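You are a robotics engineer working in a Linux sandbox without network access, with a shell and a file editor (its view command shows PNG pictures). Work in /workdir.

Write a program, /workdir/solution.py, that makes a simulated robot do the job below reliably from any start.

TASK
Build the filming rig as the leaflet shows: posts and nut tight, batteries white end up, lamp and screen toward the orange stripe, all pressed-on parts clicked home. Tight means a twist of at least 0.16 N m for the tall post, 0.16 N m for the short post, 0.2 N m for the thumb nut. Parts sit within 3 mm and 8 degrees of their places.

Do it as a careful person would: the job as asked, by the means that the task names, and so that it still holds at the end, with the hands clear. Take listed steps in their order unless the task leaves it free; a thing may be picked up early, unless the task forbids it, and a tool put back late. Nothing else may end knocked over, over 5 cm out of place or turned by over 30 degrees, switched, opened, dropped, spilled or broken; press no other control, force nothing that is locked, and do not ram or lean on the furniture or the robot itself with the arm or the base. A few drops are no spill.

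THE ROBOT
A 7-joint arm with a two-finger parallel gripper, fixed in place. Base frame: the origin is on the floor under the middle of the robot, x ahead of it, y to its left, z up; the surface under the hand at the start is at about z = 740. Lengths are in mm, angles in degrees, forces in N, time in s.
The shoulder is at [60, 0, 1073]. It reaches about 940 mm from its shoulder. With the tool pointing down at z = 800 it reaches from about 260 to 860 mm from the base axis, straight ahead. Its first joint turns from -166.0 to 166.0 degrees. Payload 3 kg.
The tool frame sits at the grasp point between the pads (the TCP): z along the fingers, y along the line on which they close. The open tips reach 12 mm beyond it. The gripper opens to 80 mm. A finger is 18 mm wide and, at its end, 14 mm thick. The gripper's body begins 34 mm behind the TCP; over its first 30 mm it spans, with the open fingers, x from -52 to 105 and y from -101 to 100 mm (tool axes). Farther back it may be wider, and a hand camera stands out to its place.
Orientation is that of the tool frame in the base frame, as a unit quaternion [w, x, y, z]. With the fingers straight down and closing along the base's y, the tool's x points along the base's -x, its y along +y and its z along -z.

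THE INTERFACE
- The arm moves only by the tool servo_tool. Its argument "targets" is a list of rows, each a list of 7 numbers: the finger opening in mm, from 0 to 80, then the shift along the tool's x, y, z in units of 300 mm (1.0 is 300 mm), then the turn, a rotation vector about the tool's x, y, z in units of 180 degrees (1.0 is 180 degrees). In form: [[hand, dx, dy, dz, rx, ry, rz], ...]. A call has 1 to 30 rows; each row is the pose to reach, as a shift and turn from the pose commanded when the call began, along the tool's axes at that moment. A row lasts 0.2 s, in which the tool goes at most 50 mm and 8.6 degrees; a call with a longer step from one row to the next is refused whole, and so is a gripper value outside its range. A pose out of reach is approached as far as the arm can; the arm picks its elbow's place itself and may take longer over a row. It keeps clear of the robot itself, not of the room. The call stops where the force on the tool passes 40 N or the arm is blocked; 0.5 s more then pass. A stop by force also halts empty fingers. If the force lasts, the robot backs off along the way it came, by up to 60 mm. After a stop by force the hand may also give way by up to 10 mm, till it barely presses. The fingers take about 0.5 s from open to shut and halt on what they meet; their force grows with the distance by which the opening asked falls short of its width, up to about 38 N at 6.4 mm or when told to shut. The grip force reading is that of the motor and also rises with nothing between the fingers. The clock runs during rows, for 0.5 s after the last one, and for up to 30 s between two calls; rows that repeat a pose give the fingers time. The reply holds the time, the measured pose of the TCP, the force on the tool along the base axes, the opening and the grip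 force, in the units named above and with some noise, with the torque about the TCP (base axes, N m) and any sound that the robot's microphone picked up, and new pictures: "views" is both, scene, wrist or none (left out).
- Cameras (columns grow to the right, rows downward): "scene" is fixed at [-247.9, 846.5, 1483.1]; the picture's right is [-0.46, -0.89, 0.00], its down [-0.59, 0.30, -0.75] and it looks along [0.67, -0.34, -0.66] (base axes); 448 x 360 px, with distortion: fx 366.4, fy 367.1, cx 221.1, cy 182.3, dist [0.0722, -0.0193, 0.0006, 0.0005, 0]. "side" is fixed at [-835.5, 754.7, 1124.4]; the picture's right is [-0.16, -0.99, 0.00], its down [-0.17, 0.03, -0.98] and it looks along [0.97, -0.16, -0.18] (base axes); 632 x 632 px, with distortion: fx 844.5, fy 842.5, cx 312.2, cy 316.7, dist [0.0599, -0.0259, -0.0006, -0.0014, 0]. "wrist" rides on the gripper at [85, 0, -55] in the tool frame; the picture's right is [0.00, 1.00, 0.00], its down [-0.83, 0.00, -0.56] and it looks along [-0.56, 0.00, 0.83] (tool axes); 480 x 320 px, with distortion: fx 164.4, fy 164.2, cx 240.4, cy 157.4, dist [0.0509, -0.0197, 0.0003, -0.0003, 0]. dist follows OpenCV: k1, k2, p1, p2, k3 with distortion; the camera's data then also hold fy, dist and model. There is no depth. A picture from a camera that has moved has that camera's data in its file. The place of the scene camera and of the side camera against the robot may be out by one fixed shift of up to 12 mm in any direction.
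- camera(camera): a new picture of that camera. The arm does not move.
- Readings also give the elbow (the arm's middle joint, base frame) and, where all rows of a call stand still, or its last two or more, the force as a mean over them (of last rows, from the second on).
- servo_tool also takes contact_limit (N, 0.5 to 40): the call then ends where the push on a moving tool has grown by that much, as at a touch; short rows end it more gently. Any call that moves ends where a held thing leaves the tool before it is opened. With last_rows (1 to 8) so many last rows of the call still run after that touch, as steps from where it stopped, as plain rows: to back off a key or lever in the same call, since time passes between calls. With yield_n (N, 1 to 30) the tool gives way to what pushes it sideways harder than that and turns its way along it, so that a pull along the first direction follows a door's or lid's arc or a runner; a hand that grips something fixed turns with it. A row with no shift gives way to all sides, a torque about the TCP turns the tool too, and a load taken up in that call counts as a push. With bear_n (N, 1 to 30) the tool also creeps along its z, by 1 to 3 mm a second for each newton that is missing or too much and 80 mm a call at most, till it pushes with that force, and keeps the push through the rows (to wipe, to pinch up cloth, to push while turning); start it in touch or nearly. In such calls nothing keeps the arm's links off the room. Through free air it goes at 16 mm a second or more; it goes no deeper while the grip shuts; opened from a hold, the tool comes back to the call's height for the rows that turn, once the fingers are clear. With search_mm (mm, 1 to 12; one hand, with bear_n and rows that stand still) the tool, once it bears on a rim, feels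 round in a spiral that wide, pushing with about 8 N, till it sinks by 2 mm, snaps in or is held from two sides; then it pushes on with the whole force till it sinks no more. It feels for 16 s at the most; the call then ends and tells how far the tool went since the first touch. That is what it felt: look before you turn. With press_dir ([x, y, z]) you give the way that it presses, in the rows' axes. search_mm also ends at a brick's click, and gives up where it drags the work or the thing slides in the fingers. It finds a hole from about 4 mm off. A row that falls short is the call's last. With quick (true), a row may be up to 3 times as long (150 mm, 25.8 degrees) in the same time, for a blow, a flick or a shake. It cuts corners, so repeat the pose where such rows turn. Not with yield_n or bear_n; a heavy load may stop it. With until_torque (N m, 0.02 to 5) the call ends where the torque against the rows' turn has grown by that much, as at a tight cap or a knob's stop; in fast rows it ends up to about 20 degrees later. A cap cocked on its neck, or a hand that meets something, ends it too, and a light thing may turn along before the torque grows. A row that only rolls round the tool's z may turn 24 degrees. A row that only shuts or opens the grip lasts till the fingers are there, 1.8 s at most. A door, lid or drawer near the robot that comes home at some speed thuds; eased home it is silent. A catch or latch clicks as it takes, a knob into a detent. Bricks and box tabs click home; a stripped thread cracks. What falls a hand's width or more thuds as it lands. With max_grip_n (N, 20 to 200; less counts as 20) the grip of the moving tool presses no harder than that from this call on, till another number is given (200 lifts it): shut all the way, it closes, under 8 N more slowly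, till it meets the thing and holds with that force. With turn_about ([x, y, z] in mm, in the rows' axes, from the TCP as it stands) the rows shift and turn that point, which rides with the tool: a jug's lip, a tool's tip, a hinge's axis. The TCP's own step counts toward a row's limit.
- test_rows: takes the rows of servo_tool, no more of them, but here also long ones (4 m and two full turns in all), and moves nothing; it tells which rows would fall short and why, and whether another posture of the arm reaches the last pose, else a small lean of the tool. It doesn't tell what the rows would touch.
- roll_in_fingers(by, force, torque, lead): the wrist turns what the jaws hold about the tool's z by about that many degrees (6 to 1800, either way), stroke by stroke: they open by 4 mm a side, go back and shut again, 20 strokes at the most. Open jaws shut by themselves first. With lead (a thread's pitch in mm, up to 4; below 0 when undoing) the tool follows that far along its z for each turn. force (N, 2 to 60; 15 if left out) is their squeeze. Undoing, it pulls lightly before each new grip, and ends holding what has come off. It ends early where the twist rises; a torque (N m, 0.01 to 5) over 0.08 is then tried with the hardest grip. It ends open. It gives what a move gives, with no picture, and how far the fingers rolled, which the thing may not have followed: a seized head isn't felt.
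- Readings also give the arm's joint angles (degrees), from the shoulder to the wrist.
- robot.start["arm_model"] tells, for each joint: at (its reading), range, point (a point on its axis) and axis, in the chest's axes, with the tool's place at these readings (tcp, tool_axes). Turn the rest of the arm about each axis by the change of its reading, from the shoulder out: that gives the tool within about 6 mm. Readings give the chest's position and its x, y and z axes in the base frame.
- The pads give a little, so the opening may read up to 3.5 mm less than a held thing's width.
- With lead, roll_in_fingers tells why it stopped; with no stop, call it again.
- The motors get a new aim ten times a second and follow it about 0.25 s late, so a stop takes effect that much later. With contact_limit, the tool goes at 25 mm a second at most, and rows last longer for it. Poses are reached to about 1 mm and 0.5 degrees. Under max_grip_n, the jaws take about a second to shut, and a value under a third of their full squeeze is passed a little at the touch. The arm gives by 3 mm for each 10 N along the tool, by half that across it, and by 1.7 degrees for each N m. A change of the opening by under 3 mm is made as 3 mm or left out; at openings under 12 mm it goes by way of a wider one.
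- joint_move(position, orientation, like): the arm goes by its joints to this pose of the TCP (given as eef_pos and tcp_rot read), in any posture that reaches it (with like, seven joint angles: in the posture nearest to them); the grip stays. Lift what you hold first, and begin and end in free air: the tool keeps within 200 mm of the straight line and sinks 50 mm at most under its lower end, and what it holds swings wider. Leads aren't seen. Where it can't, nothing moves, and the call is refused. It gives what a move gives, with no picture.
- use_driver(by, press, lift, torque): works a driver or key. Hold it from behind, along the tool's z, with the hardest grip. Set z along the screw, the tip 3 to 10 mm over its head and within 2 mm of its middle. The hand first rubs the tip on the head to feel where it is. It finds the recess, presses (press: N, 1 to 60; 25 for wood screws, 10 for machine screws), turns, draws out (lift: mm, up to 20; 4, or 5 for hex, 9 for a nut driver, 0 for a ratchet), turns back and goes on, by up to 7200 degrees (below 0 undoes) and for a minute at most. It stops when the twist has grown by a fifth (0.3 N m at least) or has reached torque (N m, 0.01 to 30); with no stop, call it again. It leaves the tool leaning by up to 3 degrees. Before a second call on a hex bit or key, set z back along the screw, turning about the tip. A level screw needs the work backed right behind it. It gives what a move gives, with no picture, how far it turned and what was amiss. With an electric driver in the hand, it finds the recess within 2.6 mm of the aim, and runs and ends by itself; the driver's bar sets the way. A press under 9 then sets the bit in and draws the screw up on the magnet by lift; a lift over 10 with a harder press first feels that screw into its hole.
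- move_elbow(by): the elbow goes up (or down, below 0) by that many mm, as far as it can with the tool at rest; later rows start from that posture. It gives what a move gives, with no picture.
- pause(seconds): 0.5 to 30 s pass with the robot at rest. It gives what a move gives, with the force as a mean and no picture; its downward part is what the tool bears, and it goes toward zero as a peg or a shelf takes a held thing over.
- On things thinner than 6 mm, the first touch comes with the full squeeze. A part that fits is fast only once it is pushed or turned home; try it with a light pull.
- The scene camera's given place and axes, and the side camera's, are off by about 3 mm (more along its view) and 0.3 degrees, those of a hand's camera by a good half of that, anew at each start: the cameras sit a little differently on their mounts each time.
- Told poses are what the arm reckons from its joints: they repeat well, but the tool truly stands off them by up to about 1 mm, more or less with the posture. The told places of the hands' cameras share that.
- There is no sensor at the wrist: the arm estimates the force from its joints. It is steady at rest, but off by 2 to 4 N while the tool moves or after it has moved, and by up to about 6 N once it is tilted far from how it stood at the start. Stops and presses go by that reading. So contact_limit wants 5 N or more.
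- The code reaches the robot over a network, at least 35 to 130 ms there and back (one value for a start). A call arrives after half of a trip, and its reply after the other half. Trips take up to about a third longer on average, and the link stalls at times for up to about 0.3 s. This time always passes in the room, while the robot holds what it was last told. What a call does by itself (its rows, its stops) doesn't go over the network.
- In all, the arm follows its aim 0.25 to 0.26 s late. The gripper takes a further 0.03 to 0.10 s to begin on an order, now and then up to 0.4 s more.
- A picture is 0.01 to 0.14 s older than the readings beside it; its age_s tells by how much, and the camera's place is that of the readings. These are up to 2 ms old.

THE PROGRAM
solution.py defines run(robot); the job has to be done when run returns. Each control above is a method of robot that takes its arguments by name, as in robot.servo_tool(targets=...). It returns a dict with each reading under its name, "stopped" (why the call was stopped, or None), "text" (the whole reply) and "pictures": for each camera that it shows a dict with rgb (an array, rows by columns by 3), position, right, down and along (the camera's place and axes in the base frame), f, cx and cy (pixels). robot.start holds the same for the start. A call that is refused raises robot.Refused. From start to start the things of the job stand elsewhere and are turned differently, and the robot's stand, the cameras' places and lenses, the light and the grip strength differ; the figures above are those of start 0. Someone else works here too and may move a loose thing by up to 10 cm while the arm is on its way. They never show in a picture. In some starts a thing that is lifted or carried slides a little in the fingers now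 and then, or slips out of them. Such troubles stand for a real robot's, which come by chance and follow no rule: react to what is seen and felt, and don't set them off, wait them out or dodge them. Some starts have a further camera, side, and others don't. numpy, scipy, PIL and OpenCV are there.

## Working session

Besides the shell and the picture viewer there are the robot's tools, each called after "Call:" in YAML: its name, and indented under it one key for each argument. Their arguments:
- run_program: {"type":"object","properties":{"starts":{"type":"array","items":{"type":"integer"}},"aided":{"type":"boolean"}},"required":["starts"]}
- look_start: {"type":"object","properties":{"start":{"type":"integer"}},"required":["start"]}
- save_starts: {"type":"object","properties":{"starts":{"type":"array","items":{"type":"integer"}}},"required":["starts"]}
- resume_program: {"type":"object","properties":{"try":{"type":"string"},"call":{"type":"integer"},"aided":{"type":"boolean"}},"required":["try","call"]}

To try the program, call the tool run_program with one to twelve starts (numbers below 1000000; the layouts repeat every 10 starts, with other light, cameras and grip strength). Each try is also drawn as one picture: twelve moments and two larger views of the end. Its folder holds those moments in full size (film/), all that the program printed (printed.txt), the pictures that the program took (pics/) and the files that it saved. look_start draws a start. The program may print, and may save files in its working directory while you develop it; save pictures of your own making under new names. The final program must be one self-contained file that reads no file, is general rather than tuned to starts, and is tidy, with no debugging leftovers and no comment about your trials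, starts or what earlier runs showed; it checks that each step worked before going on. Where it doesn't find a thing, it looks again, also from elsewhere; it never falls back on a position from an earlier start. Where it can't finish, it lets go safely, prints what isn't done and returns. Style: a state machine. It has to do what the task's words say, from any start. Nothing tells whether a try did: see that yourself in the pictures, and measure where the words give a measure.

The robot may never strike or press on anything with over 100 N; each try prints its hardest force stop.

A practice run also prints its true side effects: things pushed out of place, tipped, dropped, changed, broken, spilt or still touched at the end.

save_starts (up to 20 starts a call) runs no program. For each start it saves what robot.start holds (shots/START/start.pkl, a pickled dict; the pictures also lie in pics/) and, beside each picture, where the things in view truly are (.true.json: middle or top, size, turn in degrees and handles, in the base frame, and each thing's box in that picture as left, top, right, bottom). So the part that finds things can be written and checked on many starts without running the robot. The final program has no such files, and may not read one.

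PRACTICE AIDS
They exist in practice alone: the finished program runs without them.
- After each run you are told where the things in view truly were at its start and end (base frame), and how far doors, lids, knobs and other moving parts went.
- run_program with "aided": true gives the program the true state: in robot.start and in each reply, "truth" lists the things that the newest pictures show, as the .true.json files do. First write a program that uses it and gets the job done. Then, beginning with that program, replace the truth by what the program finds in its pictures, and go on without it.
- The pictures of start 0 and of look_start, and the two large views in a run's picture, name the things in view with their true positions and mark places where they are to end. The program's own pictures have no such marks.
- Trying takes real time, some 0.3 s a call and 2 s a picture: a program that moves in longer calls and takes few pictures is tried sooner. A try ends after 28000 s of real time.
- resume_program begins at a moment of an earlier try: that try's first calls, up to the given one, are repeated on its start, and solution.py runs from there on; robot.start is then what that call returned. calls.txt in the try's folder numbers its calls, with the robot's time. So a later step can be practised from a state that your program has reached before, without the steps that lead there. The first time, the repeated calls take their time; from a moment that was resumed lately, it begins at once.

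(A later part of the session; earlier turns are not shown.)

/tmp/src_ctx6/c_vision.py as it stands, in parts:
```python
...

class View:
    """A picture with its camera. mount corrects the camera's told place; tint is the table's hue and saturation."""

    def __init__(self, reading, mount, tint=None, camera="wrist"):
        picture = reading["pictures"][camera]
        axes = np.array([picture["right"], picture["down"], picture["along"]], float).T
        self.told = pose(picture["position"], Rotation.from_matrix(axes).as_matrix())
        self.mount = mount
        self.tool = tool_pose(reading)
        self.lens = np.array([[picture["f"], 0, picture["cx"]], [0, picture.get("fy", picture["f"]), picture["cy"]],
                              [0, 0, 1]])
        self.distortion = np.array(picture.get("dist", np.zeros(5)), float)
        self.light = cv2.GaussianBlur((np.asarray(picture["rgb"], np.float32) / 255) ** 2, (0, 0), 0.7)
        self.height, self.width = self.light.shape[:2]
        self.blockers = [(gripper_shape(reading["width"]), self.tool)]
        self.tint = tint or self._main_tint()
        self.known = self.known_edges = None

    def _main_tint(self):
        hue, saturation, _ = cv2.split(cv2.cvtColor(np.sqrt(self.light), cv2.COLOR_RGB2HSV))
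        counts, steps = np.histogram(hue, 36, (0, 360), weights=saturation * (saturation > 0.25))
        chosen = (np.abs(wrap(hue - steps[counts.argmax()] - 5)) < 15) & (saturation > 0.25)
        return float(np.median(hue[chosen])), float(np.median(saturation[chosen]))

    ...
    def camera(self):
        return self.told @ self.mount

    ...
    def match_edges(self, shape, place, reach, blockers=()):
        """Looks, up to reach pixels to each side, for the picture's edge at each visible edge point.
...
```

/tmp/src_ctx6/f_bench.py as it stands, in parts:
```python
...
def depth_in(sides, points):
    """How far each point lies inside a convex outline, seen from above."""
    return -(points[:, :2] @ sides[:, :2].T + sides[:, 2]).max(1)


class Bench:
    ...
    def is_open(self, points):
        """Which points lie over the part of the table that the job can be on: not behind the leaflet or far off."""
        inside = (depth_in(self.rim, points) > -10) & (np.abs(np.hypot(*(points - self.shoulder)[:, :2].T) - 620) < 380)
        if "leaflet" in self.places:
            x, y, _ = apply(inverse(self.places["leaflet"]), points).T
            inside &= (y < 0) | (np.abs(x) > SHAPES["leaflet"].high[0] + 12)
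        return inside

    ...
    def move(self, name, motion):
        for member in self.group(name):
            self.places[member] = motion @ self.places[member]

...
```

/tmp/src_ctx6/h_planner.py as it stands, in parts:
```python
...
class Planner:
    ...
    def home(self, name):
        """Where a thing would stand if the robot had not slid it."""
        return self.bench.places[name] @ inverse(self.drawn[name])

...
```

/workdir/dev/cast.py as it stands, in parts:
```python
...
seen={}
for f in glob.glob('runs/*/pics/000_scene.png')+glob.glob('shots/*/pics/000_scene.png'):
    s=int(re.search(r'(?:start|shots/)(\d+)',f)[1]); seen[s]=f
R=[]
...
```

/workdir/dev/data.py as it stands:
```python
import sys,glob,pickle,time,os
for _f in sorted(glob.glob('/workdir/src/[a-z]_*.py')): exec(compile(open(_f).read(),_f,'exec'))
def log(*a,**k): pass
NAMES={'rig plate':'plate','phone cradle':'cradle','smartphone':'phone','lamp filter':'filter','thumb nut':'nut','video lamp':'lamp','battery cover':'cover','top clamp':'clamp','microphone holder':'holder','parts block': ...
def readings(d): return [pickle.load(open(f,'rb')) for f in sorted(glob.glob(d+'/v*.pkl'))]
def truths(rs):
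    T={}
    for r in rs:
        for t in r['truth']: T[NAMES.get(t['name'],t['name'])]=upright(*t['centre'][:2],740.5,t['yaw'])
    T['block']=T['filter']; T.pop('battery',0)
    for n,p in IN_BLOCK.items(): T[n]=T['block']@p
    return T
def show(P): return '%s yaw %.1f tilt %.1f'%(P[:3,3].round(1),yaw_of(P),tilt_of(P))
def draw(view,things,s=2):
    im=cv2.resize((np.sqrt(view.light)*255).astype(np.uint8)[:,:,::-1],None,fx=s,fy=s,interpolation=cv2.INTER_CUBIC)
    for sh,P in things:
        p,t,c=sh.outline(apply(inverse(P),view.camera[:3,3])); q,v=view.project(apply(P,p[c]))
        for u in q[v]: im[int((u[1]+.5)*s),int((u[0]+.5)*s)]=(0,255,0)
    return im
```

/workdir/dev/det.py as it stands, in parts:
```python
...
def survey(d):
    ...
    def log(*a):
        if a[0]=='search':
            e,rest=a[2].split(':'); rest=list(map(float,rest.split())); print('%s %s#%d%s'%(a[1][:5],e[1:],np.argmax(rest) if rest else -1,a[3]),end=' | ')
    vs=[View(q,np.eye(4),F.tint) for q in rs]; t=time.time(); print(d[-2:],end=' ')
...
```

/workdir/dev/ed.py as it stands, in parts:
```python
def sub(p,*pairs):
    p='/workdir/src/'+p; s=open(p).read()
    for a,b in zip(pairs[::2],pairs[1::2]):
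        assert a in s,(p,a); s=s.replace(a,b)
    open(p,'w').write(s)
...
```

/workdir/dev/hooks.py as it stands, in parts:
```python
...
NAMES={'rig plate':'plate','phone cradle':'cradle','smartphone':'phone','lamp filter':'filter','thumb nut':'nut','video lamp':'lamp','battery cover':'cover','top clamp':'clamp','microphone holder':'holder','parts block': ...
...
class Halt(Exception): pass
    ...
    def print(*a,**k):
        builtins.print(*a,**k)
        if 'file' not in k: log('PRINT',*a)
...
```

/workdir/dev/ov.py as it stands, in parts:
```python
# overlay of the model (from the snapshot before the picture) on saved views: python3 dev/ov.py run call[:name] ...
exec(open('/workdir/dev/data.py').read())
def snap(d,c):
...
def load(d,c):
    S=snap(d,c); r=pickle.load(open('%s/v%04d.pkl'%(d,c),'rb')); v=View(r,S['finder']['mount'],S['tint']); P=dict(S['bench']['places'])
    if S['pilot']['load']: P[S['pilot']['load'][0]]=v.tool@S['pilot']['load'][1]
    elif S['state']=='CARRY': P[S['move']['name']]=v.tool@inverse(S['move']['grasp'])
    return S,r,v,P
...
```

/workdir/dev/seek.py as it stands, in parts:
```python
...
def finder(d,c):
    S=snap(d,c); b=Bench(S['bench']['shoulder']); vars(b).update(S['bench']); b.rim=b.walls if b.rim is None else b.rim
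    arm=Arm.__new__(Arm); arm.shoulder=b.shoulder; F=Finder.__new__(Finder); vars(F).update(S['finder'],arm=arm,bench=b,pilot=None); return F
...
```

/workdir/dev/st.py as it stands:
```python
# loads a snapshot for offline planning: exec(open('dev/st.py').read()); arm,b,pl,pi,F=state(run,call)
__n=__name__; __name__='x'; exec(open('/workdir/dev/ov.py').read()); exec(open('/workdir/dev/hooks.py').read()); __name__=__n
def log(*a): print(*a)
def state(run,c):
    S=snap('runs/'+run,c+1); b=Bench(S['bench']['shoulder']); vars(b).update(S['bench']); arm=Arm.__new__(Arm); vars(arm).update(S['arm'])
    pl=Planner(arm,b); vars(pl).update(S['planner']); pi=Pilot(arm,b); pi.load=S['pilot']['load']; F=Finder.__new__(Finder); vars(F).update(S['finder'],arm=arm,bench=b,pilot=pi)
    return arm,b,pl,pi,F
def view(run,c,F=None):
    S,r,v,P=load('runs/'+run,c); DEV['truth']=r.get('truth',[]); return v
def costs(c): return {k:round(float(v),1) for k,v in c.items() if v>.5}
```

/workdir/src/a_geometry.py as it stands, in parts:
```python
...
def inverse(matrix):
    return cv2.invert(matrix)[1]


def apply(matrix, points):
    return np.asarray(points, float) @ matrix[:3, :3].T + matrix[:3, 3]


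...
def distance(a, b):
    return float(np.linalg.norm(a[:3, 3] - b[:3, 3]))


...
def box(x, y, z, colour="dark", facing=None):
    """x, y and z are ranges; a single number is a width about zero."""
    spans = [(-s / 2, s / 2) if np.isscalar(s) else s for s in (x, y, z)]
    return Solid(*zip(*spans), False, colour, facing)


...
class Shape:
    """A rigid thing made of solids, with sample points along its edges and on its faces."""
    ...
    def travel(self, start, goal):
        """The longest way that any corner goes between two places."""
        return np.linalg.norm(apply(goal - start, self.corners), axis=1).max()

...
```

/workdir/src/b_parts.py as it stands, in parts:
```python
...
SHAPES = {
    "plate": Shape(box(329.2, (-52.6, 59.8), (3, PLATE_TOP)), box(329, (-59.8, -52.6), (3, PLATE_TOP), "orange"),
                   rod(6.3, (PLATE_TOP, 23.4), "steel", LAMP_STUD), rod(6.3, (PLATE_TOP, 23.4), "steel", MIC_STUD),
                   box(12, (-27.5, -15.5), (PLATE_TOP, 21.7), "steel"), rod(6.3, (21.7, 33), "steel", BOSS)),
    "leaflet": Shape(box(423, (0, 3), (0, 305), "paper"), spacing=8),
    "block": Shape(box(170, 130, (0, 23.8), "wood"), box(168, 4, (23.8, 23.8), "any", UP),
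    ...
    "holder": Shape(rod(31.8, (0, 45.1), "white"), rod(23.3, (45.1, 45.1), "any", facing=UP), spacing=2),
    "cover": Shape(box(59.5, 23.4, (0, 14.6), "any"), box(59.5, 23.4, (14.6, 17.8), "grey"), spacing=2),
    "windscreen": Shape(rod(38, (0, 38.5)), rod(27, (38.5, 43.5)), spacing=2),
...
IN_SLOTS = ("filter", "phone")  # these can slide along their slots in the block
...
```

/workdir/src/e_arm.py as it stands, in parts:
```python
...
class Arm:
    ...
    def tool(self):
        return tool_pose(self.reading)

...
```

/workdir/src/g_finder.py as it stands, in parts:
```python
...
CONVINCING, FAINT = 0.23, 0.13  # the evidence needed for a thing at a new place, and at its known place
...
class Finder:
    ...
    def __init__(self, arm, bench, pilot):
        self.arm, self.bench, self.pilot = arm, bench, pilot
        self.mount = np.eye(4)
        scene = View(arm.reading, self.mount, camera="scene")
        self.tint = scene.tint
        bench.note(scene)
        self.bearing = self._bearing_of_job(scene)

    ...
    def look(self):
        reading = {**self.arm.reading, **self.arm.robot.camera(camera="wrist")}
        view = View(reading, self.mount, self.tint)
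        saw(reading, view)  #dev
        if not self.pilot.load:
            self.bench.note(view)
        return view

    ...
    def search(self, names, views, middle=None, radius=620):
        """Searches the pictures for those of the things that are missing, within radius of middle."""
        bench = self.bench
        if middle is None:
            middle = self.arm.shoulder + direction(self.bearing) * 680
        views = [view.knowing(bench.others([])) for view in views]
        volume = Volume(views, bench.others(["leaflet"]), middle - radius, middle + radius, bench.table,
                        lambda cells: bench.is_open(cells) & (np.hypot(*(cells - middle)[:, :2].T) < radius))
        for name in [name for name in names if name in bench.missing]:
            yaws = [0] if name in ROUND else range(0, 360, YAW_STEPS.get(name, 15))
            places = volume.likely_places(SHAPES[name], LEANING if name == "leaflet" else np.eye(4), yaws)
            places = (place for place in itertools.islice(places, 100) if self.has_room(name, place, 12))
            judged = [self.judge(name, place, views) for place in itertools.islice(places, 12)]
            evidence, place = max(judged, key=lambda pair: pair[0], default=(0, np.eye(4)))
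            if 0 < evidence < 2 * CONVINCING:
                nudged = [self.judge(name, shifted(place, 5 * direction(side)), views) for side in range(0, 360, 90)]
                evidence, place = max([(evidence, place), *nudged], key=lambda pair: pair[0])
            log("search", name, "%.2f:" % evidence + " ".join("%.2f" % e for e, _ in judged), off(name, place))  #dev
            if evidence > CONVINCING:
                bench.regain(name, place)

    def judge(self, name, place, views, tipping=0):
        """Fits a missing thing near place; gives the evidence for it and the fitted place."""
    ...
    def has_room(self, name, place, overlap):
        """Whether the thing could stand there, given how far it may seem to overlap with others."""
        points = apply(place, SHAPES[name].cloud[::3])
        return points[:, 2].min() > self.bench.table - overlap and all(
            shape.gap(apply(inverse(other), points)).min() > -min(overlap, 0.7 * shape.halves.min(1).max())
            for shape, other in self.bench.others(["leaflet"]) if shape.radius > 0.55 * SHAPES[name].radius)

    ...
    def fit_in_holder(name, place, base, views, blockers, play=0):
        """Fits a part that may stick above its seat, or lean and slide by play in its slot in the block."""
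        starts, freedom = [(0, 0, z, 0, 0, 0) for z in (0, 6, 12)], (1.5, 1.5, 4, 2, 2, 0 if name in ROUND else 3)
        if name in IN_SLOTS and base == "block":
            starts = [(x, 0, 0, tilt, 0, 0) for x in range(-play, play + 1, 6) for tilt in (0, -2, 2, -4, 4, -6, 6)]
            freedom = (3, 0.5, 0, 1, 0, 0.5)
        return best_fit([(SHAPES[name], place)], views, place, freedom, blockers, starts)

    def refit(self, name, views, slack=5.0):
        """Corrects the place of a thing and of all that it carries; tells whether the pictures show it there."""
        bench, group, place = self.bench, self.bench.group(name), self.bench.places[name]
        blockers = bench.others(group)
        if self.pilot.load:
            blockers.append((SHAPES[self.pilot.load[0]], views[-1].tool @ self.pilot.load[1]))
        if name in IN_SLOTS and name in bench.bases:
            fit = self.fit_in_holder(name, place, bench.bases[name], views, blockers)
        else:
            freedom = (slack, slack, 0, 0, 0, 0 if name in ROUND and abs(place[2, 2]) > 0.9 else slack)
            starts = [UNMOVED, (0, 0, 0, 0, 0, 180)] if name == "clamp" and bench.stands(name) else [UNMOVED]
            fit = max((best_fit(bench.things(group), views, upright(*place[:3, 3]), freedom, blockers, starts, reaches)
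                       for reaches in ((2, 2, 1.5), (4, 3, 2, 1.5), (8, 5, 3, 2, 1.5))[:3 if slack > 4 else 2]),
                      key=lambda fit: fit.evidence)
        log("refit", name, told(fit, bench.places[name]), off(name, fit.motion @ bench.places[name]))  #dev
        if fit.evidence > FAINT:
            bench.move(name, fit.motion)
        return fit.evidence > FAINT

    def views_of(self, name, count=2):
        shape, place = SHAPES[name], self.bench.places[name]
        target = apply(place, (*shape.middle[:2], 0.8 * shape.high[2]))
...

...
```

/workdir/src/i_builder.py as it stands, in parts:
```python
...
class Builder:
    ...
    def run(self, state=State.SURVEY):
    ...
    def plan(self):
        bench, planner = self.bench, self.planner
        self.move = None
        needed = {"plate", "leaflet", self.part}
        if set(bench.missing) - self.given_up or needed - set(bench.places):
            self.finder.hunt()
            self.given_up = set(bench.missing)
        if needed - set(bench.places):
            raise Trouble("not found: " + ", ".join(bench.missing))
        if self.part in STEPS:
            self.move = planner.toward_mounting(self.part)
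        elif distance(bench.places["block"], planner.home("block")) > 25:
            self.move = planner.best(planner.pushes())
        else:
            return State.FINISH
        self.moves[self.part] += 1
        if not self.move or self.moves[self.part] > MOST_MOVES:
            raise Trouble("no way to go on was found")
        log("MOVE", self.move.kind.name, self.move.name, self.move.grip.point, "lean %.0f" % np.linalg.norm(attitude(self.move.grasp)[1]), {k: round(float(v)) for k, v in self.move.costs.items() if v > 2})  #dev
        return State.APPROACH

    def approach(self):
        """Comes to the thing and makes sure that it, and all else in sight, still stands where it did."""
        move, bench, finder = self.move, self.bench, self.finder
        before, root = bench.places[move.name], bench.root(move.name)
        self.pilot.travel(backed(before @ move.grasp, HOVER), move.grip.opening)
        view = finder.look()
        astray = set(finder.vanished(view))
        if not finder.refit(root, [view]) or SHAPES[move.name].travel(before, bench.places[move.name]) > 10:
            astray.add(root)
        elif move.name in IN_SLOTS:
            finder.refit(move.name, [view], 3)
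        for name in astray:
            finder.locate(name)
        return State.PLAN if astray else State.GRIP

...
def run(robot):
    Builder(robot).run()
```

```bash
cd /workdir; export OMP_NUM_THREADS=1 OPENBLAS_NUM_THREADS=1; cat > /tmp/e3.py <<'EOF'
exec(open('/workdir/dev/ed.py').read())
sub('c_vision.py','''class View:
    """A picture with its camera. mount corrects the camera's told place; tint is the table's hue and saturation."""

    def __init__(self, reading, mount, tint=None, camera="wrist"):
''','''def colour_cast(rgb):
    """The colour that the pale things in a picture have, of unit brightness."""
    pixels = cv2.GaussianBlur(np.asarray(rgb, np.float32) / 255, (0, 0), 1).reshape(-1, 3)
    pixels, cast = pixels[(pixels.max(1) > 0.35) & (pixels.max(1) < 0.95)], np.ones(3, np.float32)
    for limit in (0.2, 0.15, 0.1):
        pale = pixels[(pixels / cast).min(1) > (1 - limit) * (pixels / cast).max(1)]
        cast = np.median(pale / pale.mean(1, keepdims=True), axis=0) if len(pale) > 500 else cast
    return cast


class View:
    """A picture with its camera.

    mount corrects the camera's told place and cast its colours; tint is the table's hue and saturation.
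    """

    def __init__(self, reading, mount, cast, tint=None, camera="wrist"):
''','(np.asarray(picture["rgb"], np.float32) / 255) ** 2','(np.asarray(picture["rgb"], np.float32) / 255 / cast) ** 2')
sub('g_finder.py','''        scene = View(arm.reading, self.mount, camera="scene")
''','''        self.cast = colour_cast(arm.reading["pictures"]["wrist"]["rgb"])
        scene = View(arm.reading, self.mount, colour_cast(arm.reading["pictures"]["scene"]["rgb"]), camera="scene")
''','View(reading, self.mount, self.tint)','View(reading, self.mount, self.cast, self.tint)')
EOF
python3 /tmp/e3.py; grep -n "View(" dev/*.py | grep -E "dev/(det|ov|plan|near|st|lies|held|refit|hv|turn)\.py" | cut -c1-220; cat > dev/cast2.py <<'EOF'
exec(open('/workdir/dev/data.py').read())
import re
seen={}
for f in glob.glob('runs/*/pics/000_scene.png')+glob.glob('shots/*/pics/000_scene.png'):
    s=int(re.search(r'(?:start|shots/)(\d+)',f)[1]); seen[s]=f
R=[]
for s,f in sorted(seen.items()):
    row=[s]
    for cam in ('scene','wrist'):
        a=cv2.imread(f.replace('scene',cam))[:,:,::-1]; c=colour_cast(a); v=View.__new__(View); v.light=cv2.GaussianBlur((np.float32(a)/255/c)**2,(0,0),.7); row+=[*c,*v._main_tint()]
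    R.append(row)
R=np.array(R); np.set_printoptions(precision=2,suppress=True,linewidth=200); print(np.percentile(R,[0,5,50,95,100],axis=0))
EOF
python3 dev/cast2.py
```

```text
dev/det.py:17:    vs=[View(q,np.eye(4),F.tint) for q in rs]; t=time.time(); print(d[-2:],end=' ')
dev/lies.py:19:    rs=[pickle.load(open('%s/v%04d.pkl'%(d,c),'rb')) for c in cs]; V=[View(r,F.mount,F.tint) for r in rs]; DEV['truth']=[t for r in rs for t in r['truth']]
dev/near.py:7:    r=pickle.load(open(f,'rb')); v=View(r,np.eye(4),(220,.4)); u,ok=v.project(p[None])
dev/ov.py:6:    S=snap(d,c); r=pickle.load(open('%s/v%04d.pkl'%(d,c),'rb')); v=View(r,S['finder']['mount'],S['tint']); P=dict(S['bench']['places'])
dev/plan.py:6:    M,T=pickle.load(open('dev/cal.pkl','rb'))[s]; sc=View(st,np.eye(4),None,'scene'); b.note(sc)
dev/plan.py:7:    for q in readings('runs/023_start%d'%s)[:14]: b.note(View(q,M,sc.tint))
[[   0.      0.92    0.95    0.93  215.29    0.33    0.91    0.97    0.96  215.36    0.34]
 [   4.35    0.95    0.98    0.99  215.54    0.34    0.95    0.98    0.99  215.64    0.35]
 [  51.5     0.99    0.99    1.02  215.95    0.35    0.99    0.99    1.02  216.69    0.36]
 [1014.65    1.02    1.      1.06  216.61    0.36    1.02    1.      1.06  217.29    0.36]
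 [1019.      1.11    1.01    1.09  217.11    0.37    1.07    1.      1.09  217.55    0.37]]
```

```bash
cd /workdir; export OMP_NUM_THREADS=1 OPENBLAS_NUM_THREADS=1; cat > /tmp/e4.py <<'EOF'
exec(open('/workdir/dev/ed.py').read())
sub('f_bench.py','depth_in(self.rim, points) > -10','depth_in(self.rim, points) > 12')
sub('g_finder.py','''            places = (place for place in itertools.islice(places, 100) if self.has_room(name, place, 12))
            judged = [self.judge(name, place, views) for place in itertools.islice(places, 12)]
''','''            places = (place for place in itertools.islice(places, 150) if self.has_room(name, place, 12))
            judged = []
            while len(judged) in (0, 12, 24) and all(evidence < 1.7 * CONVINCING for evidence, _ in judged):
                judged += [self.judge(name, place, views) for place in itertools.islice(places, 12)] or [(0, np.eye(4))]
''','''key=lambda pair: pair[0], default=(0, np.eye(4)))''','key=lambda pair: pair[0])')
import re
def d(p,*pairs):
    p='/workdir/dev/'+p; s=open(p).read()
    for a,b in zip(pairs[::2],pairs[1::2]): assert a in s,(p,a); s=s.replace(a,b)
    open(p,'w').write(s)
open('/workdir/dev/data.py','a').write('''_casts={}
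def cast_of(d,cam='wrist'):
    if (d,cam) not in _casts:
        import re; s=re.search(r'start(\\d+)',d)[1]; f=glob.glob('/workdir/runs/*_start%s/pics/000_%s.png'%(s,cam))+glob.glob('/workdir/shots/%s/pics/000_%s.png'%(s,cam))
        _casts[d,cam]=colour_cast(cv2.imread(sorted(f)[0])[:,:,::-1])
    return _casts[d,cam]
TINT=(216.,.35)
''')
d('det.py','View(q,np.eye(4),F.tint)','View(q,np.eye(4),cast_of(d),TINT)',"'%s %s#%d%s'%(a[1][:5],e[1:],np.argmax(rest) if rest else -1,a[3]),end=' | '","'%s %s%s%s'%(a[1][:3],e[2:],'#%d'%np.argmax(rest) if np.argmax(rest)>2 else '',a[3]),end=' '")
d('lies.py','View(r,F.mount,F.tint)','View(r,F.mount,cast_of(d),TINT)')
d('near.py','View(r,np.eye(4),(220,.4))','View(r,np.eye(4),1,TINT)')
d('ov.py',"View(r,S['finder']['mount'],S['tint'])","View(r,S['finder']['mount'],cast_of(d),TINT)")
d('plan.py',"View(st,np.eye(4),None,'scene')","View(st,np.eye(4),colour_cast(st['pictures']['scene']['rgb']),None,'scene')","View(q,M,sc.tint)","View(q,M,colour_cast(st['pictures']['wrist']['rgb']),sc.tint)")
EOF
python3 /tmp/e4.py; L=$(cd runs; ls -d 03[3489]_start* 040_start* | grep -v "start77"); echo $L | wc -w; echo $L | tr ' ' '\n' | xargs -P2 -n4 python3 dev/det.py > /tmp/det.txt 2>&1 &
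sleep 570; cat /tmp/det.txt
```

```text
37
40 pla 46 lea 77 blo 46 lam 57 cra 48 nut 36 sho 43 hol 72 cov 59 win 45 cla 56 tal 61 33s
30 pla 56 lea 79 blo 47 lam 56 cra 55 nut 36 sho 41 hol 77 cov 57 win 44 cla 56 tal 59 38s
42 pla 51 lea 72 blo 43 lam 59 cra 50 nut 42 sho 48 hol 63 cov 55 win 41 cla 51 tal 34 30s
31 pla 57 lea 75 blo 50 lam 61 cra 58 nut 49 sho 41 hol 74 cov 70 win 42 cla 68 tal 62 31s
43 pla 55 lea 77 blo 48 lam 55 cra 61 nut 44 sho 40 hol 83 cov 78 win 41 cla 51 tal 63 26s
32 pla 53 lea 59 blo 48 lam 57 cra 53 nut 44 sho 49 hol 73 cov 54 win 43 cla 54 tal 30 27s
44 pla 54 lea 68 blo 47 lam 53 cra 51 nut 43 sho 43 hol 82 cov 59 win 40 cla 56 tal 50 25s
33 pla 59 lea 75 blo 47 lam 49 cra 60 nut 41 sho 48 hol 82 cov 79 win 41 cla 50 tal 61 27s
45 pla 52 lea 67 blo 50 lam 55 cra 67 nut 39 sho 47 hol 70 cov 73 win 41 cla 57 tal 58 31s
50 pla 54 lea 77 blo 51 lam 59 cra 56 nut 35 sho 40 hol 78 cov 55 win 43 cla 56 tal 63 31s
Traceback (most recent call last):
  File "/workdir/dev/det.py", line 22, in <module>
    for d in sys.argv[1:]: survey(d)
                           ~~~~~~^^^
  File "/workdir/dev/det.py", line 5, in survey
    rs=readings('runs/'+d)[:20]; S=pickle.load(open(sorted(glob.glob('runs/%s/s*PLAN.pkl'%d))[0],'rb')); S0=pickle.load(open('runs/%s/s0000_SURVEY.pkl'%d,'rb'))
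                                                    ~~~~~~~~~~~~~~~~~~~~~~~~~~~~~~~~~~~~~~~~~^^^
IndexError: list index out of range
46 pla 49 lea 64 blo 51 lam 59 cra 61 nut 48 sho 48 hol 73 cov 53 win 40 cla 57 tal 65 31s
55 pla 54 lea 75 blo 49 lam 60 cra 66 nut 39 sho 46 hol 79 cov 68 win 41 cla 59 tal 58 34s
48 pla 49 lea 83 blo 45 lam 58 cra 51 nut 37 sho 43 hol 74 cov 62 win 39 cla 63 tal 59 33s
57 pla 54 lea 75 blo 51 lam 69 cra 55 nut 36 sho 67 hol 78 cov 65 win 45 cla 54 tal 52 27s
49 pla 46 lea 55 blo 46 lam 42 cra 59 nut 48 sho 45 hol 67 cov 74 win 44 cla 54 tal 56 34s
58 pla 54 lea 66 blo 54 lam 51 cra 60 nut 42 sho 41 hol 79 cov 79 win 46 cla 69 tal 61 27s
59 pla 55 lea 62 blo 48 lam 48 cra 68 nut 48 sho 52 hol 72 cov 81 win 43 cla 61 tal 61 29s
60 pla 56 lea 77 blo 53 lam 61 cra 55 nut 41 sho 43 hol 78 cov 61 win 44 cla 57 tal 64 48s
64 pla 52 lea 74 blo 50 lam 59 cra 58 nut 41 sho 42 hol 72 cov 61 win 38 cla 56 tal 51 34s
61 pla 56 lea 66 blo 51 lam 53 cra 58 nut 50 sho 43 hol 75 cov 71 win 42 cla 65 tal 62 30s
65 pla 52 lea 74 blo 50 lam 58 cra 67 nut 40 sho 47 hol 76 cov 73 win 41 cla 53 tal 56 26s
62 pla 44 lea 56 blo 45 lam 52 cra 52 nut 43 sho 47 hol 67 cov 59 win 41 cla 51 tal 35 34s
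67 pla 61 lea 58 blo 50 lam 61 cra 59 nut 38 sho 66 hol 84 cov 72 win 42 cla 50 tal 56 25s
63 pla 53 lea 74 blo 43 lam 49 cra 58 nut 44 sho 41 hol 83 cov 79 win 39 cla 50 tal 58 32s
68 pla 51 lea 72 blo 52 lam 56 cra 56 nut 42 sho 45 hol 80 cov 79 win 45 cla 68 tal 60 27s
69 pla 48 lea 59 blo 45 lam 41 cra 58 nut 42 sho 44 hol 66 cov 73 win 41 cla 51 tal 53 29s
73 pla 59 lea 72 blo 49 lam 51 cra 60 nut 48 sho 45 hol 86 cov 81 win 42 cla 52 tal 62 30s
70 pla 53 lea 67 blo 52 lam 53 cra 54 nut 38 sho 39 hol 80 cov 58 win 44 cla 57 tal 65 34s
74 pla 52 lea 62 blo 54 lam 58 cra 63 nut 40 sho 46 hol 81 cov 58 win 42 cla 58 tal 58 34s
71 pla 56 lea 73 blo 48 lam 59 cra 44 nut 50 sho 41 hol 72 cov 60 win 43 cla 65 tal 61 35s
75 pla 51 lea 71 blo 54 lam 65 cra 65 nut 42 sho 49 hol 80 cov 78 win 41 cla 53 tal 56 35s
72 pla 57 lea 61 blo 53 lam 58 cra 58 nut 40 sho 50 hol 71 cov 62 win 44 cla 59 tal 38 37s
76 pla 48 lea 65 blo 48 lam 57 cra 57 nut 50 sho 46 hol 73 cov 57 win 37 cla 56 tal 63 37s
78 pla 55 lea 61 blo 54 lam 57 cra 61 nut 42 sho 44 hol 79 cov 80 win 48 cla 71 tal 61 33s
```

```bash
cd /workdir; export OMP_NUM_THREADS=1 OPENBLAS_NUM_THREADS=1; grep -E "^#(56[0-9]|57[0-9]|58[0-9]|59[0-9]) " runs/040_start74/log.txt | cut -c1-170 | head -12; grep -h -E "refit cover|search cover|held cover" runs/040_start7[26]/log.txt | cut -c1-190; python3 dev/ov.py 040_start76 516:cover 525:cover 040_start72 291:cover; cat dev/refit.py
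```

```text
#561 refit plate s0.63 n2115 c0.63 d(-0.4 0.1 -0.0|-0.0 -0.0 0.0) ERR(-1.4 0.4 0.9 y0.3)
#561 CHECK windscreen s0.41 n269 c0.85 d(-0.3 -0.2 0.4|0.0 -0.0 -0.0) ERR(-1.1 0.4 -0.2)
#561 == PLAN clamp real 754s sim 1397
#561 MOVE MOUNT clamp (0, 0, 17) lean 0 {}
#563 refit clamp s0.81 n125 c0.70 d(-1.3 0.7 0.0|-0.0 -0.0 -0.3) ERR(-1.2 0.7 0.0 y-0.0)
#569 gripped 0.0 [ 0.2 -0.5  0. ] [ 0. -1. -1.]
#569 PRINT clamp, grip: the fingers did not get the clamp
#569 == RECOVER clamp real 757s sim 1410
#580 lie clamp 216 (429 455 r37) 0.01 0.01 0.01 0.01 0.01 0.00 0.01 0.00 => 0.01 up(-1.00 -0.00 0.00) at(408 484 758)  ERR(18.9 -27.3 6.8 y-66.8 t0/90)
#584 refit plate s0.66 n2227 c0.76 d(0.0 -0.0 0.0|-0.0 -0.0 0.0) ERR(-1.3 0.4 0.9 y0.3)
#584 == PLAN clamp real 770s sim 1439
#593 lie clamp 2821 (429 455 r135) 0.52 0.15 0.38 0.24 0.08 0.07 0.08 0.10 0.22 0.18 0.12 0.08 0.14 0.10 0.15 0.11 0.00 0.07 0.19 0.09 0.10 0.08 0.07 0.17 => 0.52 up(0.00
#45 search cover 0.63:0.63 0.18 0.63 0.17 0.18 0.18 0.15 0.15 0.18 0.18 0.13 0.12 ERR(0.0 2.4 0.3 y-0.2)
#291 refit cover s0.64 n182 c0.63 d(0.4 1.1 0.0|-0.0 0.0 -0.1) ERR(0.3 3.3 0.8 y-1.0)
#297 held cover s0.61 n121 c0.39 d(1.7 -0.2 -0.6|0.1 -0.6 -0.1) s0 0.77 c0 0.31 w59.5 ERR(0.2 3.2 1.1 y-0.5) ERR(-0.2 1.5 1.1 y-0.5)
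#462 refit cover s0.45 n187 c0.95 d(-0.8 -1.2 -0.0|-0.0 0.0 0.4) ERR(-0.1 2.4 0.8 y-0.9)
#468 held cover s0.65 n128 c0.53 d(1.0 0.4 -1.0|0.1 0.8 -0.1) s0 0.61 c0 0.53 w59.5 ERR(0.3 1.8 0.4 y-0.6) ERR(-0.7 1.3 1.4 y-0.5)
#43 search cover 0.57:0.56 0.57 0.16 0.16 0.17 0.17 0.13 0.13 0.18 0.17 0.12 0.13 ERR(-1.1 0.8 -1.0 y-0.1)
#516 refit cover s0.43 n186 c0.97 d(2.1 2.7 -0.0|-0.0 0.0 -0.4) ERR(1.4 3.9 -0.1 y-0.4)
#525 held cover s0.32 n128 c0.31 d(2.3 -0.0 0.8|0.0 -0.4 -0.0) s0 0.22 c0 0.31 w59.5 ERR(2.5 3.5 -0.8 y-0.2) ERR(1.0 1.9 -1.5 y-0.2)
# re-runs the approach refits on recorded views: python3 dev/refit.py 034 039
exec(open('/workdir/dev/st.py').read()); import re,multiprocessing as mp
OUT=[]
def log(*a): OUT.append(' '.join(map(str,a)))
def size(e):
    m=re.search(r'ERR\((\S+) (\S+) (-?[\d.]+)(?: y(\S+?))?(?: t(\d+)/(\d+))?\)',e); return max(np.hypot(float(m[1]),float(m[2])),abs(float(m[4] or 0))*.7,abs(int(m[5] or 0)-int(m[6] or 0))*.8) if m else 0
def work(case):
    run,c,old=case; S,r,v,P=load('runs/'+run,c); DEV['truth']=r['truth']; arm,b,pl,pi,F=state(run,c-1); arm.reading=r
    if S['state']!='APPROACH' or S['call']<c-3: return None
    n=S['move']['name']; OUT.clear(); F.refit(b.root(n),[v]); e=OUT[0]
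    if n in IN_SLOTS: F.refit(n,[v],3)
    return run[-2:],c,n,size(old),size(off(n,b.places[n])),OUT[-1],off(n,b.places[n])
C={(d[5:],int(m[1])):m[0] for p in sys.argv[1:] for d in sorted(glob.glob('runs/'+p+'*')) for m in re.finditer(r'#(\d+) refit.*',open(d+'/log.txt').read())}
R=[r for r in mp.get_context('fork').Pool(2).map(work,[(*k,v) for k,v in C.items()],4) if r]
print(len(R),'views',{n:'%.1f'%np.mean([r[4] for r in R if r[2]==n]) for n in sorted({r[2] for r in R})})
for r in R:
    if r[4]>2.3 and r[4]<30 or ' 180' in r[5] or '-180' in r[5] or '179.' in r[5] or r[2]=='filter' and r[3]>3: print(r[0],r[1],r[2],'%.0f>%.0f'%r[3:5],r[5][6:].split('ERR')[0].replace('-0.0','0').replace('0.0 ','0 '),r[6])
```

View /workdir/pics/a.png

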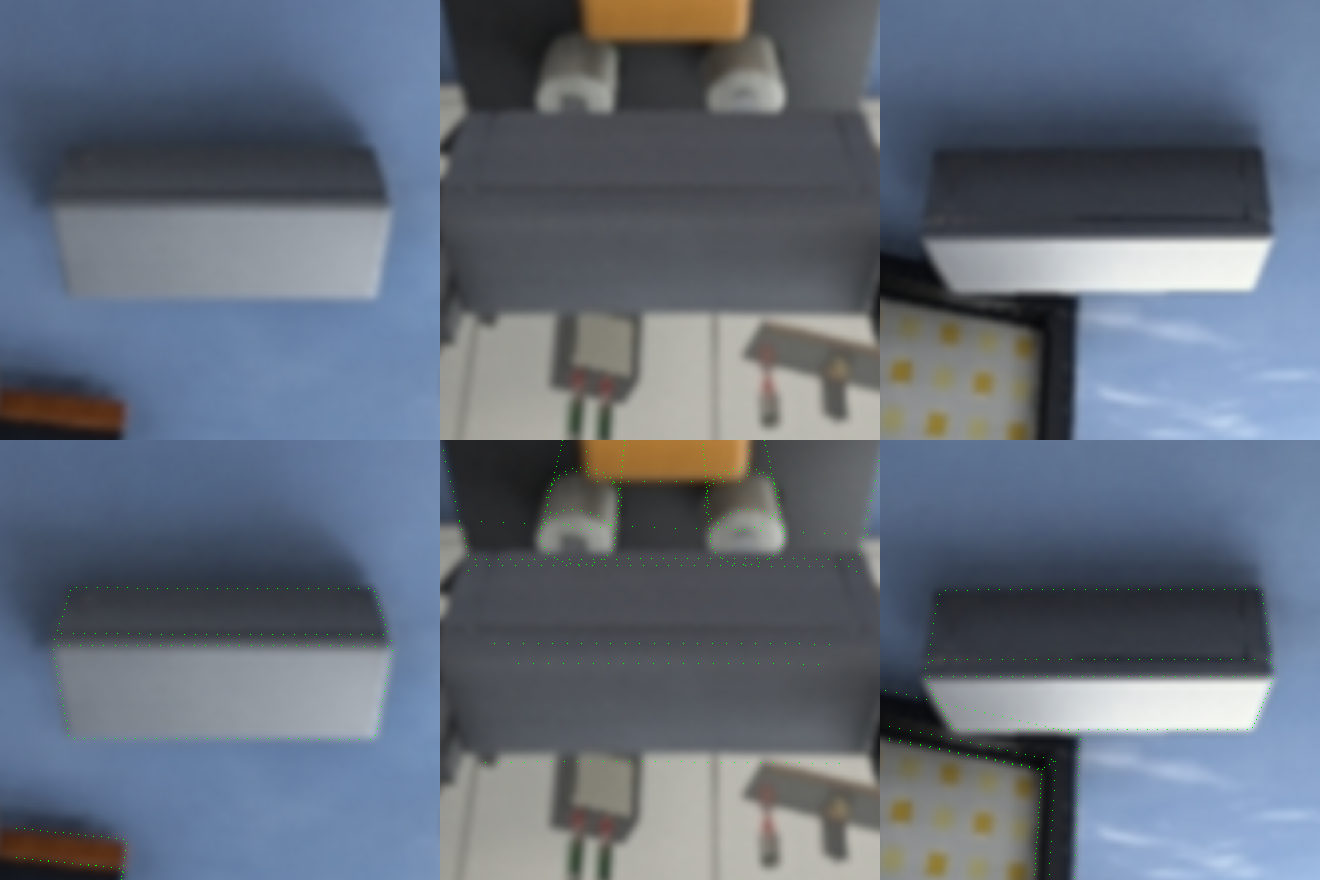

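```bash
cd /workdir; export OMP_NUM_THREADS=1 OPENBLAS_NUM_THREADS=1; cat > /tmp/e5.py <<'EOF'
exec(open('/workdir/dev/ed.py').read())
sub('b_parts.py','box(59.5, 23.4, (0, 14.6), "any"), box(59.5, 23.4, (14.6, 17.8), "grey")','box(59.5, 23.4, (0, 17.2), "any"), box(59.5, 23.4, (17.2, 17.8), "grey")')
sub('g_finder.py','fit = self.fit_in_holder(name, place, bench.bases[name], views, blockers)','fit = self.fit_in_holder(name, place, bench.bases[name], views, blockers, 18)')
sub('i_builder.py','elif distance(bench.places["block"], planner.home("block")) > 25:','elif SHAPES["block"].travel(bench.places["block"], planner.home("block")) > 30:')
EOF
python3 /tmp/e5.py; timeout 560 python3 dev/refit.py 039 040_start7[0-68] 2>&1 | cut -c1-200; cat dev/held.py
```

```text
276 views {'block': '3.4', 'clamp': '1.0', 'cover': '2.0', 'cradle': '0.9', 'filter': '1.0', 'holder': '5.4', 'lamp': '1.1', 'left battery': '1.0', 'microphone': '0.9', 'nut': '0.8', 'phone': '5.9', '
60 452 phone 1>6 phone s0.90 n72 c1.00 d(5.2 -2.9 0|-0.1 0.1 -0.1)  ERR(5.5 -3.0 1.1 y0.3)
61 417 filter 5>1 filter s0.66 n117 c1.00 d(0.2 0.1 0.0|3.9 -4.4 -0.1)  ERR(-1.4 0.2 -0.2 y-0.0 t6/6)
61 507 phone 2>17 phone s0.87 n63 c1.00 d(12.4 -13.4 0|-0.2 0.2 -0.5)  ERR(10.3 -13.3 0.2 y0.0)
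63 529 clamp 0>0 clamp s0.75 n128 c0.98 d(0.9 -0.2 0.0|0 0 -180.0)  ERR(0.2 0.1 0.7 y0.5)
63 729 clamp 1>1 clamp s0.72 n120 c0.88 d(-1.4 -0.3 0.0|0 0 -179.9)  ERR(-1.2 -0.2 0.7 y0.3)
63 857 clamp 0>0 clamp s0.60 n110 c0.83 d(1.1 -0.7 0.0|0 0 179.7)  ERR(-0.0 0.1 0.7 y0.1)
67 407 phone 1>13 phone s0.80 n67 c1.00 d(6.3 -10.2 0|-0.1 0.2 -0.2)  ERR(6.0 -11.4 1.4 y0.0)
69 421 filter 5>1 filter s0.75 n118 c0.99 d(0.3 0.3 0.0|4.3 -3.5 0)  ERR(-1.0 0.3 -0.2 y0.3 t6/6)
69 664 block 16>16 block s0.60 n276 c0.98 d(0.1 1.0 0.0|0 0 -0.2)  ERR(-8.8 13.3 -0.1 y0.4)
71 45 plate 3>3 plate s0.86 n132 c0.83 d(-0.1 -1.3 0|0 0 0.0)  ERR(0.8 -2.6 1.5 y0.3)
71 414 filter 7>1 filter s0.81 n125 c1.00 d(6.9 -2.1 0|-4.0 1.3 -0.1)  ERR(0.5 -0.3 0.3 y0.1 t5/4)
71 430 filter 6>1 filter s0.80 n125 c1.00 d(6.6 -2.5 0.0|-1.3 0.4 -0.1)  ERR(0.7 -0.2 0.3 y-0.2 t6/5)
71 448 filter 6>2 filter s0.80 n134 c0.97 d(7.0 -1.9 0|0.6 -0.2 -0.1)  ERR(0.4 -0.9 0.3 y0.1 t6/4)
72 47 tall post 3>3 tall post s0.62 n173 c0.99 d(-1.1 1.4 0.0|0 0 0)  ERR(-1.6 2.4 1.3)
72 291 cover 3>5 cover s0.66 n197 c0.46 d(1.1 2.2 0.0|0 0 -0.2)  ERR(1.0 4.4 0.8 y-1.0)
72 462 cover 2>3 cover s0.64 n212 c0.89 d(-0.9 -0.4 0|0 0 0.8)  ERR(-0.2 3.2 0.8 y-0.5)
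72 487 phone 1>4 phone s0.86 n70 c1.00 d(4.5 -4.0 0|-0.1 0.1 0.1)  ERR(3.3 -3.0 1.2 y0.0)
72 593 block 3>3 block s0.86 n309 c0.98 d(0.7 0.6 0.0|0 0 0)  ERR(0.5 2.6 0.8 y-0.1)
74 488 phone 1>17 phone s0.87 n67 c1.00 d(11.4 -13.9 0.0|-0.1 0.1 -0.2)  ERR(9.8 -13.9 0.2 y-0.0)
78 457 cover 2>2 cover s0.70 n213 c1.00 d(1.1 1.1 0|0 0 -0.1)  ERR(0.0 2.5 0.3 y-0.1)
78 485 phone 1>17 phone s0.88 n65 c0.99 d(13.2 -12.3 0|-0.1 0.1 -0.2)  ERR(11.8 -11.9 0.7 y-0.2)
# re-runs follow_slide on recorded views: python3 dev/held.py 034 038 039
exec(open('/workdir/dev/st.py').read()); import re,multiprocessing as mp
OUT=[]
def log(*a): OUT.append(' '.join(map(str,a)))
def work(case):
    run,c=case; S,r,v,P=load('runs/'+run,c); DEV['truth']=r['truth']; arm,b,pl,pi,F=state(run,c-1); arm.reading=r
    if not pi.load: return None
    n=pi.load[0]; OUT.clear(); e0=off(n,v.tool@pi.load[1]); F.follow_slide(v); e1=off(n,v.tool@pi.load[1])
    def size(e):
        m=re.match(r'ERR\((\S+) (\S+) (-?[\d.]+)(?: y\S+?)?(?: t(\d+)/(\d+))?\)',e); return max(np.linalg.norm([float(m[k]) for k in (1,2,3)]),abs(int(m[4] or 0)-int(m[5] or 0))*.8) if m else 0
    return run[-2:],c,n,size(e0),size(e1),OUT[0],len(OUT)>1
C=[(d[5:],int(m[1])) for p in sys.argv[1:] for d in sorted(glob.glob('runs/'+p+'*')) for m in re.finditer(r'#(\d+) held',open(d+'/log.txt').read())]
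R=[r for r in mp.get_context('fork').Pool(2).map(work,C,4) if r]
print(len(R),'views; moved',sum(r[6] for r in R))
for r in R:
    if max(r[3],r[4])>2.9: print(r[0],r[1],'%.0f>%.0f'%r[3:5],'*'*r[6],r[5][5:].replace('-0.0','0').replace('0.0 ','0 ').replace('ERR',''))
```

```bash
cd /workdir; export OMP_NUM_THREADS=1 OPENBLAS_NUM_THREADS=1; cat > dev/cov.py <<'EOF'
exec(open('/workdir/dev/st.py').read()); import re
def log(*a): pass
NAME=sys.argv[1]; rows=[]
for d in sorted(glob.glob('runs/039*')+glob.glob('runs/040*')+glob.glob('runs/034*')):
    if not os.path.exists(d+'/log.txt'): continue
    txt=open(d+'/log.txt').read(); E=np.array([[float(x) for x in m.groups()] for m in re.finditer(r'refit (?:nut|holder|clamp|tall post|short post|cradle|windscreen) .*ERR\((\S+) (\S+) ',txt)]); base=np.median(E,0)
    for m in re.finditer(r'#(\d+) refit %s '%NAME,txt):
        c=int(m[1]); run=d[5:]; S,r,v,P=load(d,c); arm,b,pl,pi,F=state(run,c-1); arm.reading=r
        if S['state']!='APPROACH' or S['call']<c-3: continue
        t=[t for t in r['truth'] if NAMES.get(t['name'],t['name'])==NAME]
        if not t: continue
        def err(): e=np.r_[apply(b.places[NAME],SHAPES[NAME].middle)[:2]-t[0]['centre'][:2]-base,0]; return -(e@v.tool[:3,0])
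        e0=err(); F.refit(NAME,[v]); rows.append((e0,err())); print(run[-2:],'%.1f>%.1f'%rows[-1],end=' | ')
rows=np.array(rows); print('\n',rows.mean(0),rows.std(0))
EOF
python3 dev/cov.py cover; python3 dev/cov.py clamp | tail -1
```

```text
42 1.2>3.7 | 43 0.2>1.9 | 46 0.3>1.5 | 46 0.1>1.3 | 60 0.8>1.9 | 61 0.3>1.8 | 63 0.9>2.0 | 64 0.3>1.1 | 64 -1.6>1.0 | 67 -0.1>0.9 | 68 0.5>1.1 | 69 0.9>1.6 | 69 0.0>1.5 | 70 0.8>1.9 | 72 1.1>3.4 | 72 2.8>2.1 | 73 0.7>2.0 | 74 0.5>1.3 | 74 0.4>1.6 | 75 0.1>1.9 | 76 0.5>1.6 | 78 0.1>1.6 | 
 [0.50896453 1.75770335] [0.75022233 0.66536491]
 [-0.30758134  0.18704501] [0.29977388 0.36091014]
numpy/_core/fromnumeric.py:3860: RuntimeWarning: Mean of empty slice.
  return _methods._mean(a, axis=axis, dtype=dtype,
numpy/_core/_methods.py:144: RuntimeWarning: invalid value encountered in scalar divide
  ret = ret.dtype.type(ret / rcount)
numpy/_core/fromnumeric.py:3860: RuntimeWarning: Mean of empty slice.
  return _methods._mean(a, axis=axis, dtype=dtype,
numpy/_core/_methods.py:144: RuntimeWarning: invalid value encountered in scalar divide
  ret = ret.dtype.type(ret / rcount)
```

```bash
cd /workdir; export OMP_NUM_THREADS=1 OPENBLAS_NUM_THREADS=1; python3 - <<'EOF' 2>/dev/null
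exec(open('/workdir/dev/st.py').read()); import re,json
print([ (t['name'],t.get('size')) for t in json.load(open('shots/1000/pics/000_scene.true.json')) if 'cover' in t['name']] if isinstance(json.load(open('shots/1000/pics/000_scene.true.json')),list) else list(json.load(open('shots/1000/pics/000_scene.true.json')))) 
R=[]
for d in sorted(glob.glob('runs/039*')+glob.glob('runs/040*')):
    if not os.path.exists(d+'/log.txt'): continue
    txt=open(d+'/log.txt').read(); E=np.array([[float(x) for x in m.groups()] for m in re.finditer(r'refit (?:nut|holder|clamp|tall post|short post|cradle|windscreen) .*ERR\((\S+) (\S+) ',txt)]); base=np.median(E,0)
    for m in re.finditer(r'#(\d+) refit cover ',txt):
        c=int(m[1]); S,r,v,P=load(d,c)
        if S['state']!='APPROACH' or S['call']<c-3: continue
        t=[t for t in r['truth'] if 'cover' in t['name']][0]; Q=P['cover'].copy(); Q[:2,3]=t['centre'][:2]+base
        sh=Shape(box(59.5,23.4,(0,17.8)),spacing=2); pts,sl,of,w=v.match_edges(sh,Q,3); L=apply(inverse(Q),pts); s=np.sign(apply(inverse(Q),v.camera[:3,3])[1]); ay=Q[:3,1]*-s; row=[]
        for sel in ((L[:,1]*s>11)&(L[:,2]<.1),(L[:,1]*s>11)&(L[:,2]>17.7),(L[:,1]*s<-11)&(L[:,2]>17.7)):
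            sel&=abs(L[:,0])<28; row+=[np.median(of[sel]/(sl[sel]@ay)),np.mean(w[sel,0])]
        R.append(row+[(sl[sel]@Z/(sl[sel]@ay)).mean()])
np.set_printoptions(precision=2,suppress=True); R=np.array(R); print(R[:8]); print(np.nanmedian(R,0))
EOF
```

```text
['time_s', 'things']
[[ 0.01  0.32  1.63  1.    1.33  0.8   1.11]
 [-1.33  0.28  1.46  1.    0.97  0.98  1.09]
 [-0.1   0.11  1.8   1.    1.66  1.    1.09]
 [ 0.62  0.1   0.77  1.    0.37  0.94  1.06]
 [-0.72  0.17  0.67  1.   -0.01  0.9   1.08]
 [-0.04  0.99  0.61  1.    0.9   0.55  1.04]
 [-0.79  0.25  0.8   1.    0.45  0.93  1.1 ]
 [-0.6   0.23  1.38  1.    0.26  1.    1.07]]
[-0.54  0.28  1.33  1.    0.73  0.97  1.08]
```

```bash
cd /workdir; export OMP_NUM_THREADS=1 OPENBLAS_NUM_THREADS=1; cat > /tmp/e6.py <<'EOF'
exec(open('/workdir/dev/ed.py').read())
sub('b_parts.py','box(59.5, 23.4, (0, 17.2), "any"), box(59.5, 23.4, (17.2, 17.8), "grey")','box(59.5, 23.4, (0, 18.4), "any"), box(59.5, 23.4, (18.4, 19), "grey")')
sub('g_finder.py','fit = self.fit_in_holder(name, place, bench.bases[name], views, blockers, 18)','fit = self.fit_in_holder(name, place, bench.bases[name], views, blockers, 6 * int(slack // 6))')
sub('i_builder.py','''        before, root = bench.places[move.name], bench.root(move.name)
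''','''        if move.name in IN_SLOTS and move.name in bench.bases:
            finder.refit(move.name, finder.views_of(move.name), 18)
        before, root = bench.places[move.name], bench.root(move.name)
''')
EOF
python3 /tmp/e6.py; python3 dev/cov.py cover 2>/dev/null| tail -1; python3 dev/det.py 040_start71 040_start72 034_start42; grep -h "CHECK phone" runs/039*/log.txt runs/040*/log.txt | cut -c1-100
```

```text
 [0.50896453 0.59237312] [0.75022233 0.33971258]
71 pla 56 lea 73 blo 48 lam 59 cra 44 nut 50 sho 41 hol 72 cov 81 win 43 cla 65 tal 61 26s
72 pla 57 lea 61 blo 53 lam 58 cra 58 nut 40 sho 50 hol 71 cov 75 win 44 cla 59 tal 38 29s
42 pla 51 lea 72 blo 43 lam 59 cra 50 nut 42 sho 48 hol 63 cov 71 win 41 cla 51 tal 34 33s
#472 CHECK phone s0.60 n508 c0.98 d(0.5 0.0 -2.5|0.0 0.0 0.1) ERR(1.1 0.4 -1.2 y0.4)
#532 CHECK phone s0.58 n505 c0.92 d(-0.4 -0.4 -1.7|0.0 0.0 0.2) ERR(-1.5 -0.2 -1.2 y-0.3)
#480 CHECK phone s0.54 n507 c1.00 d(-0.5 0.5 -1.9|0.0 0.0 -0.3) ERR(-0.7 -0.3 -0.9 y0.1)
#562 CHECK phone s0.58 n505 c0.98 d(0.4 0.8 -2.6|0.0 0.0 0.1) ERR(0.2 1.0 -1.7 y0.6)
#429 CHECK phone s0.61 n498 c0.95 d(-0.2 -0.9 -1.8|0.0 0.0 -0.0) ERR(0.8 -0.3 -0.2 y-0.5)
#501 CHECK phone s0.57 n506 c0.95 d(-0.3 0.2 -1.9|0.0 -0.0 -0.1) ERR(0.9 0.1 -1.0 y-0.3)
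#576 CHECK phone s0.57 n505 c0.99 d(-0.4 -0.4 -1.5|0.0 0.0 -0.3) ERR(-0.7 0.3 -1.1 y0.1)
#470 CHECK phone s0.63 n504 c1.00 d(0.5 0.1 -2.3|0.0 0.0 -0.1) ERR(0.2 0.5 -1.5 y0.4)
#512 CHECK phone s0.62 n507 c0.99 d(0.2 0.8 -2.4|0.0 0.0 0.1) ERR(-0.1 1.1 -1.0 y-0.3)
#470 CHECK phone s0.59 n506 c0.98 d(0.6 0.3 -2.2|0.0 -0.0 0.2) ERR(0.6 1.3 -1.2 y0.3)
#511 CHECK phone s0.62 n499 c0.99 d(0.1 0.5 -2.6|0.0 0.0 -0.0) ERR(-0.5 0.9 -2.2 y-0.3)
#474 CHECK phone s0.58 n499 c0.91 d(-0.3 -0.5 -1.4|0.0 0.0 -0.5) ERR(-0.2 0.0 -0.8 y-0.2)
#567 CHECK phone s0.61 n506 c1.00 d(0.4 0.3 -2.3|0.0 0.0 -0.2) ERR(0.1 0.6 -1.9 y0.1)
#508 CHECK phone s0.60 n514 c1.00 d(1.2 0.2 -2.1|0.0 0.0 0.0) ERR(0.4 1.0 -1.2 y-0.0)
```

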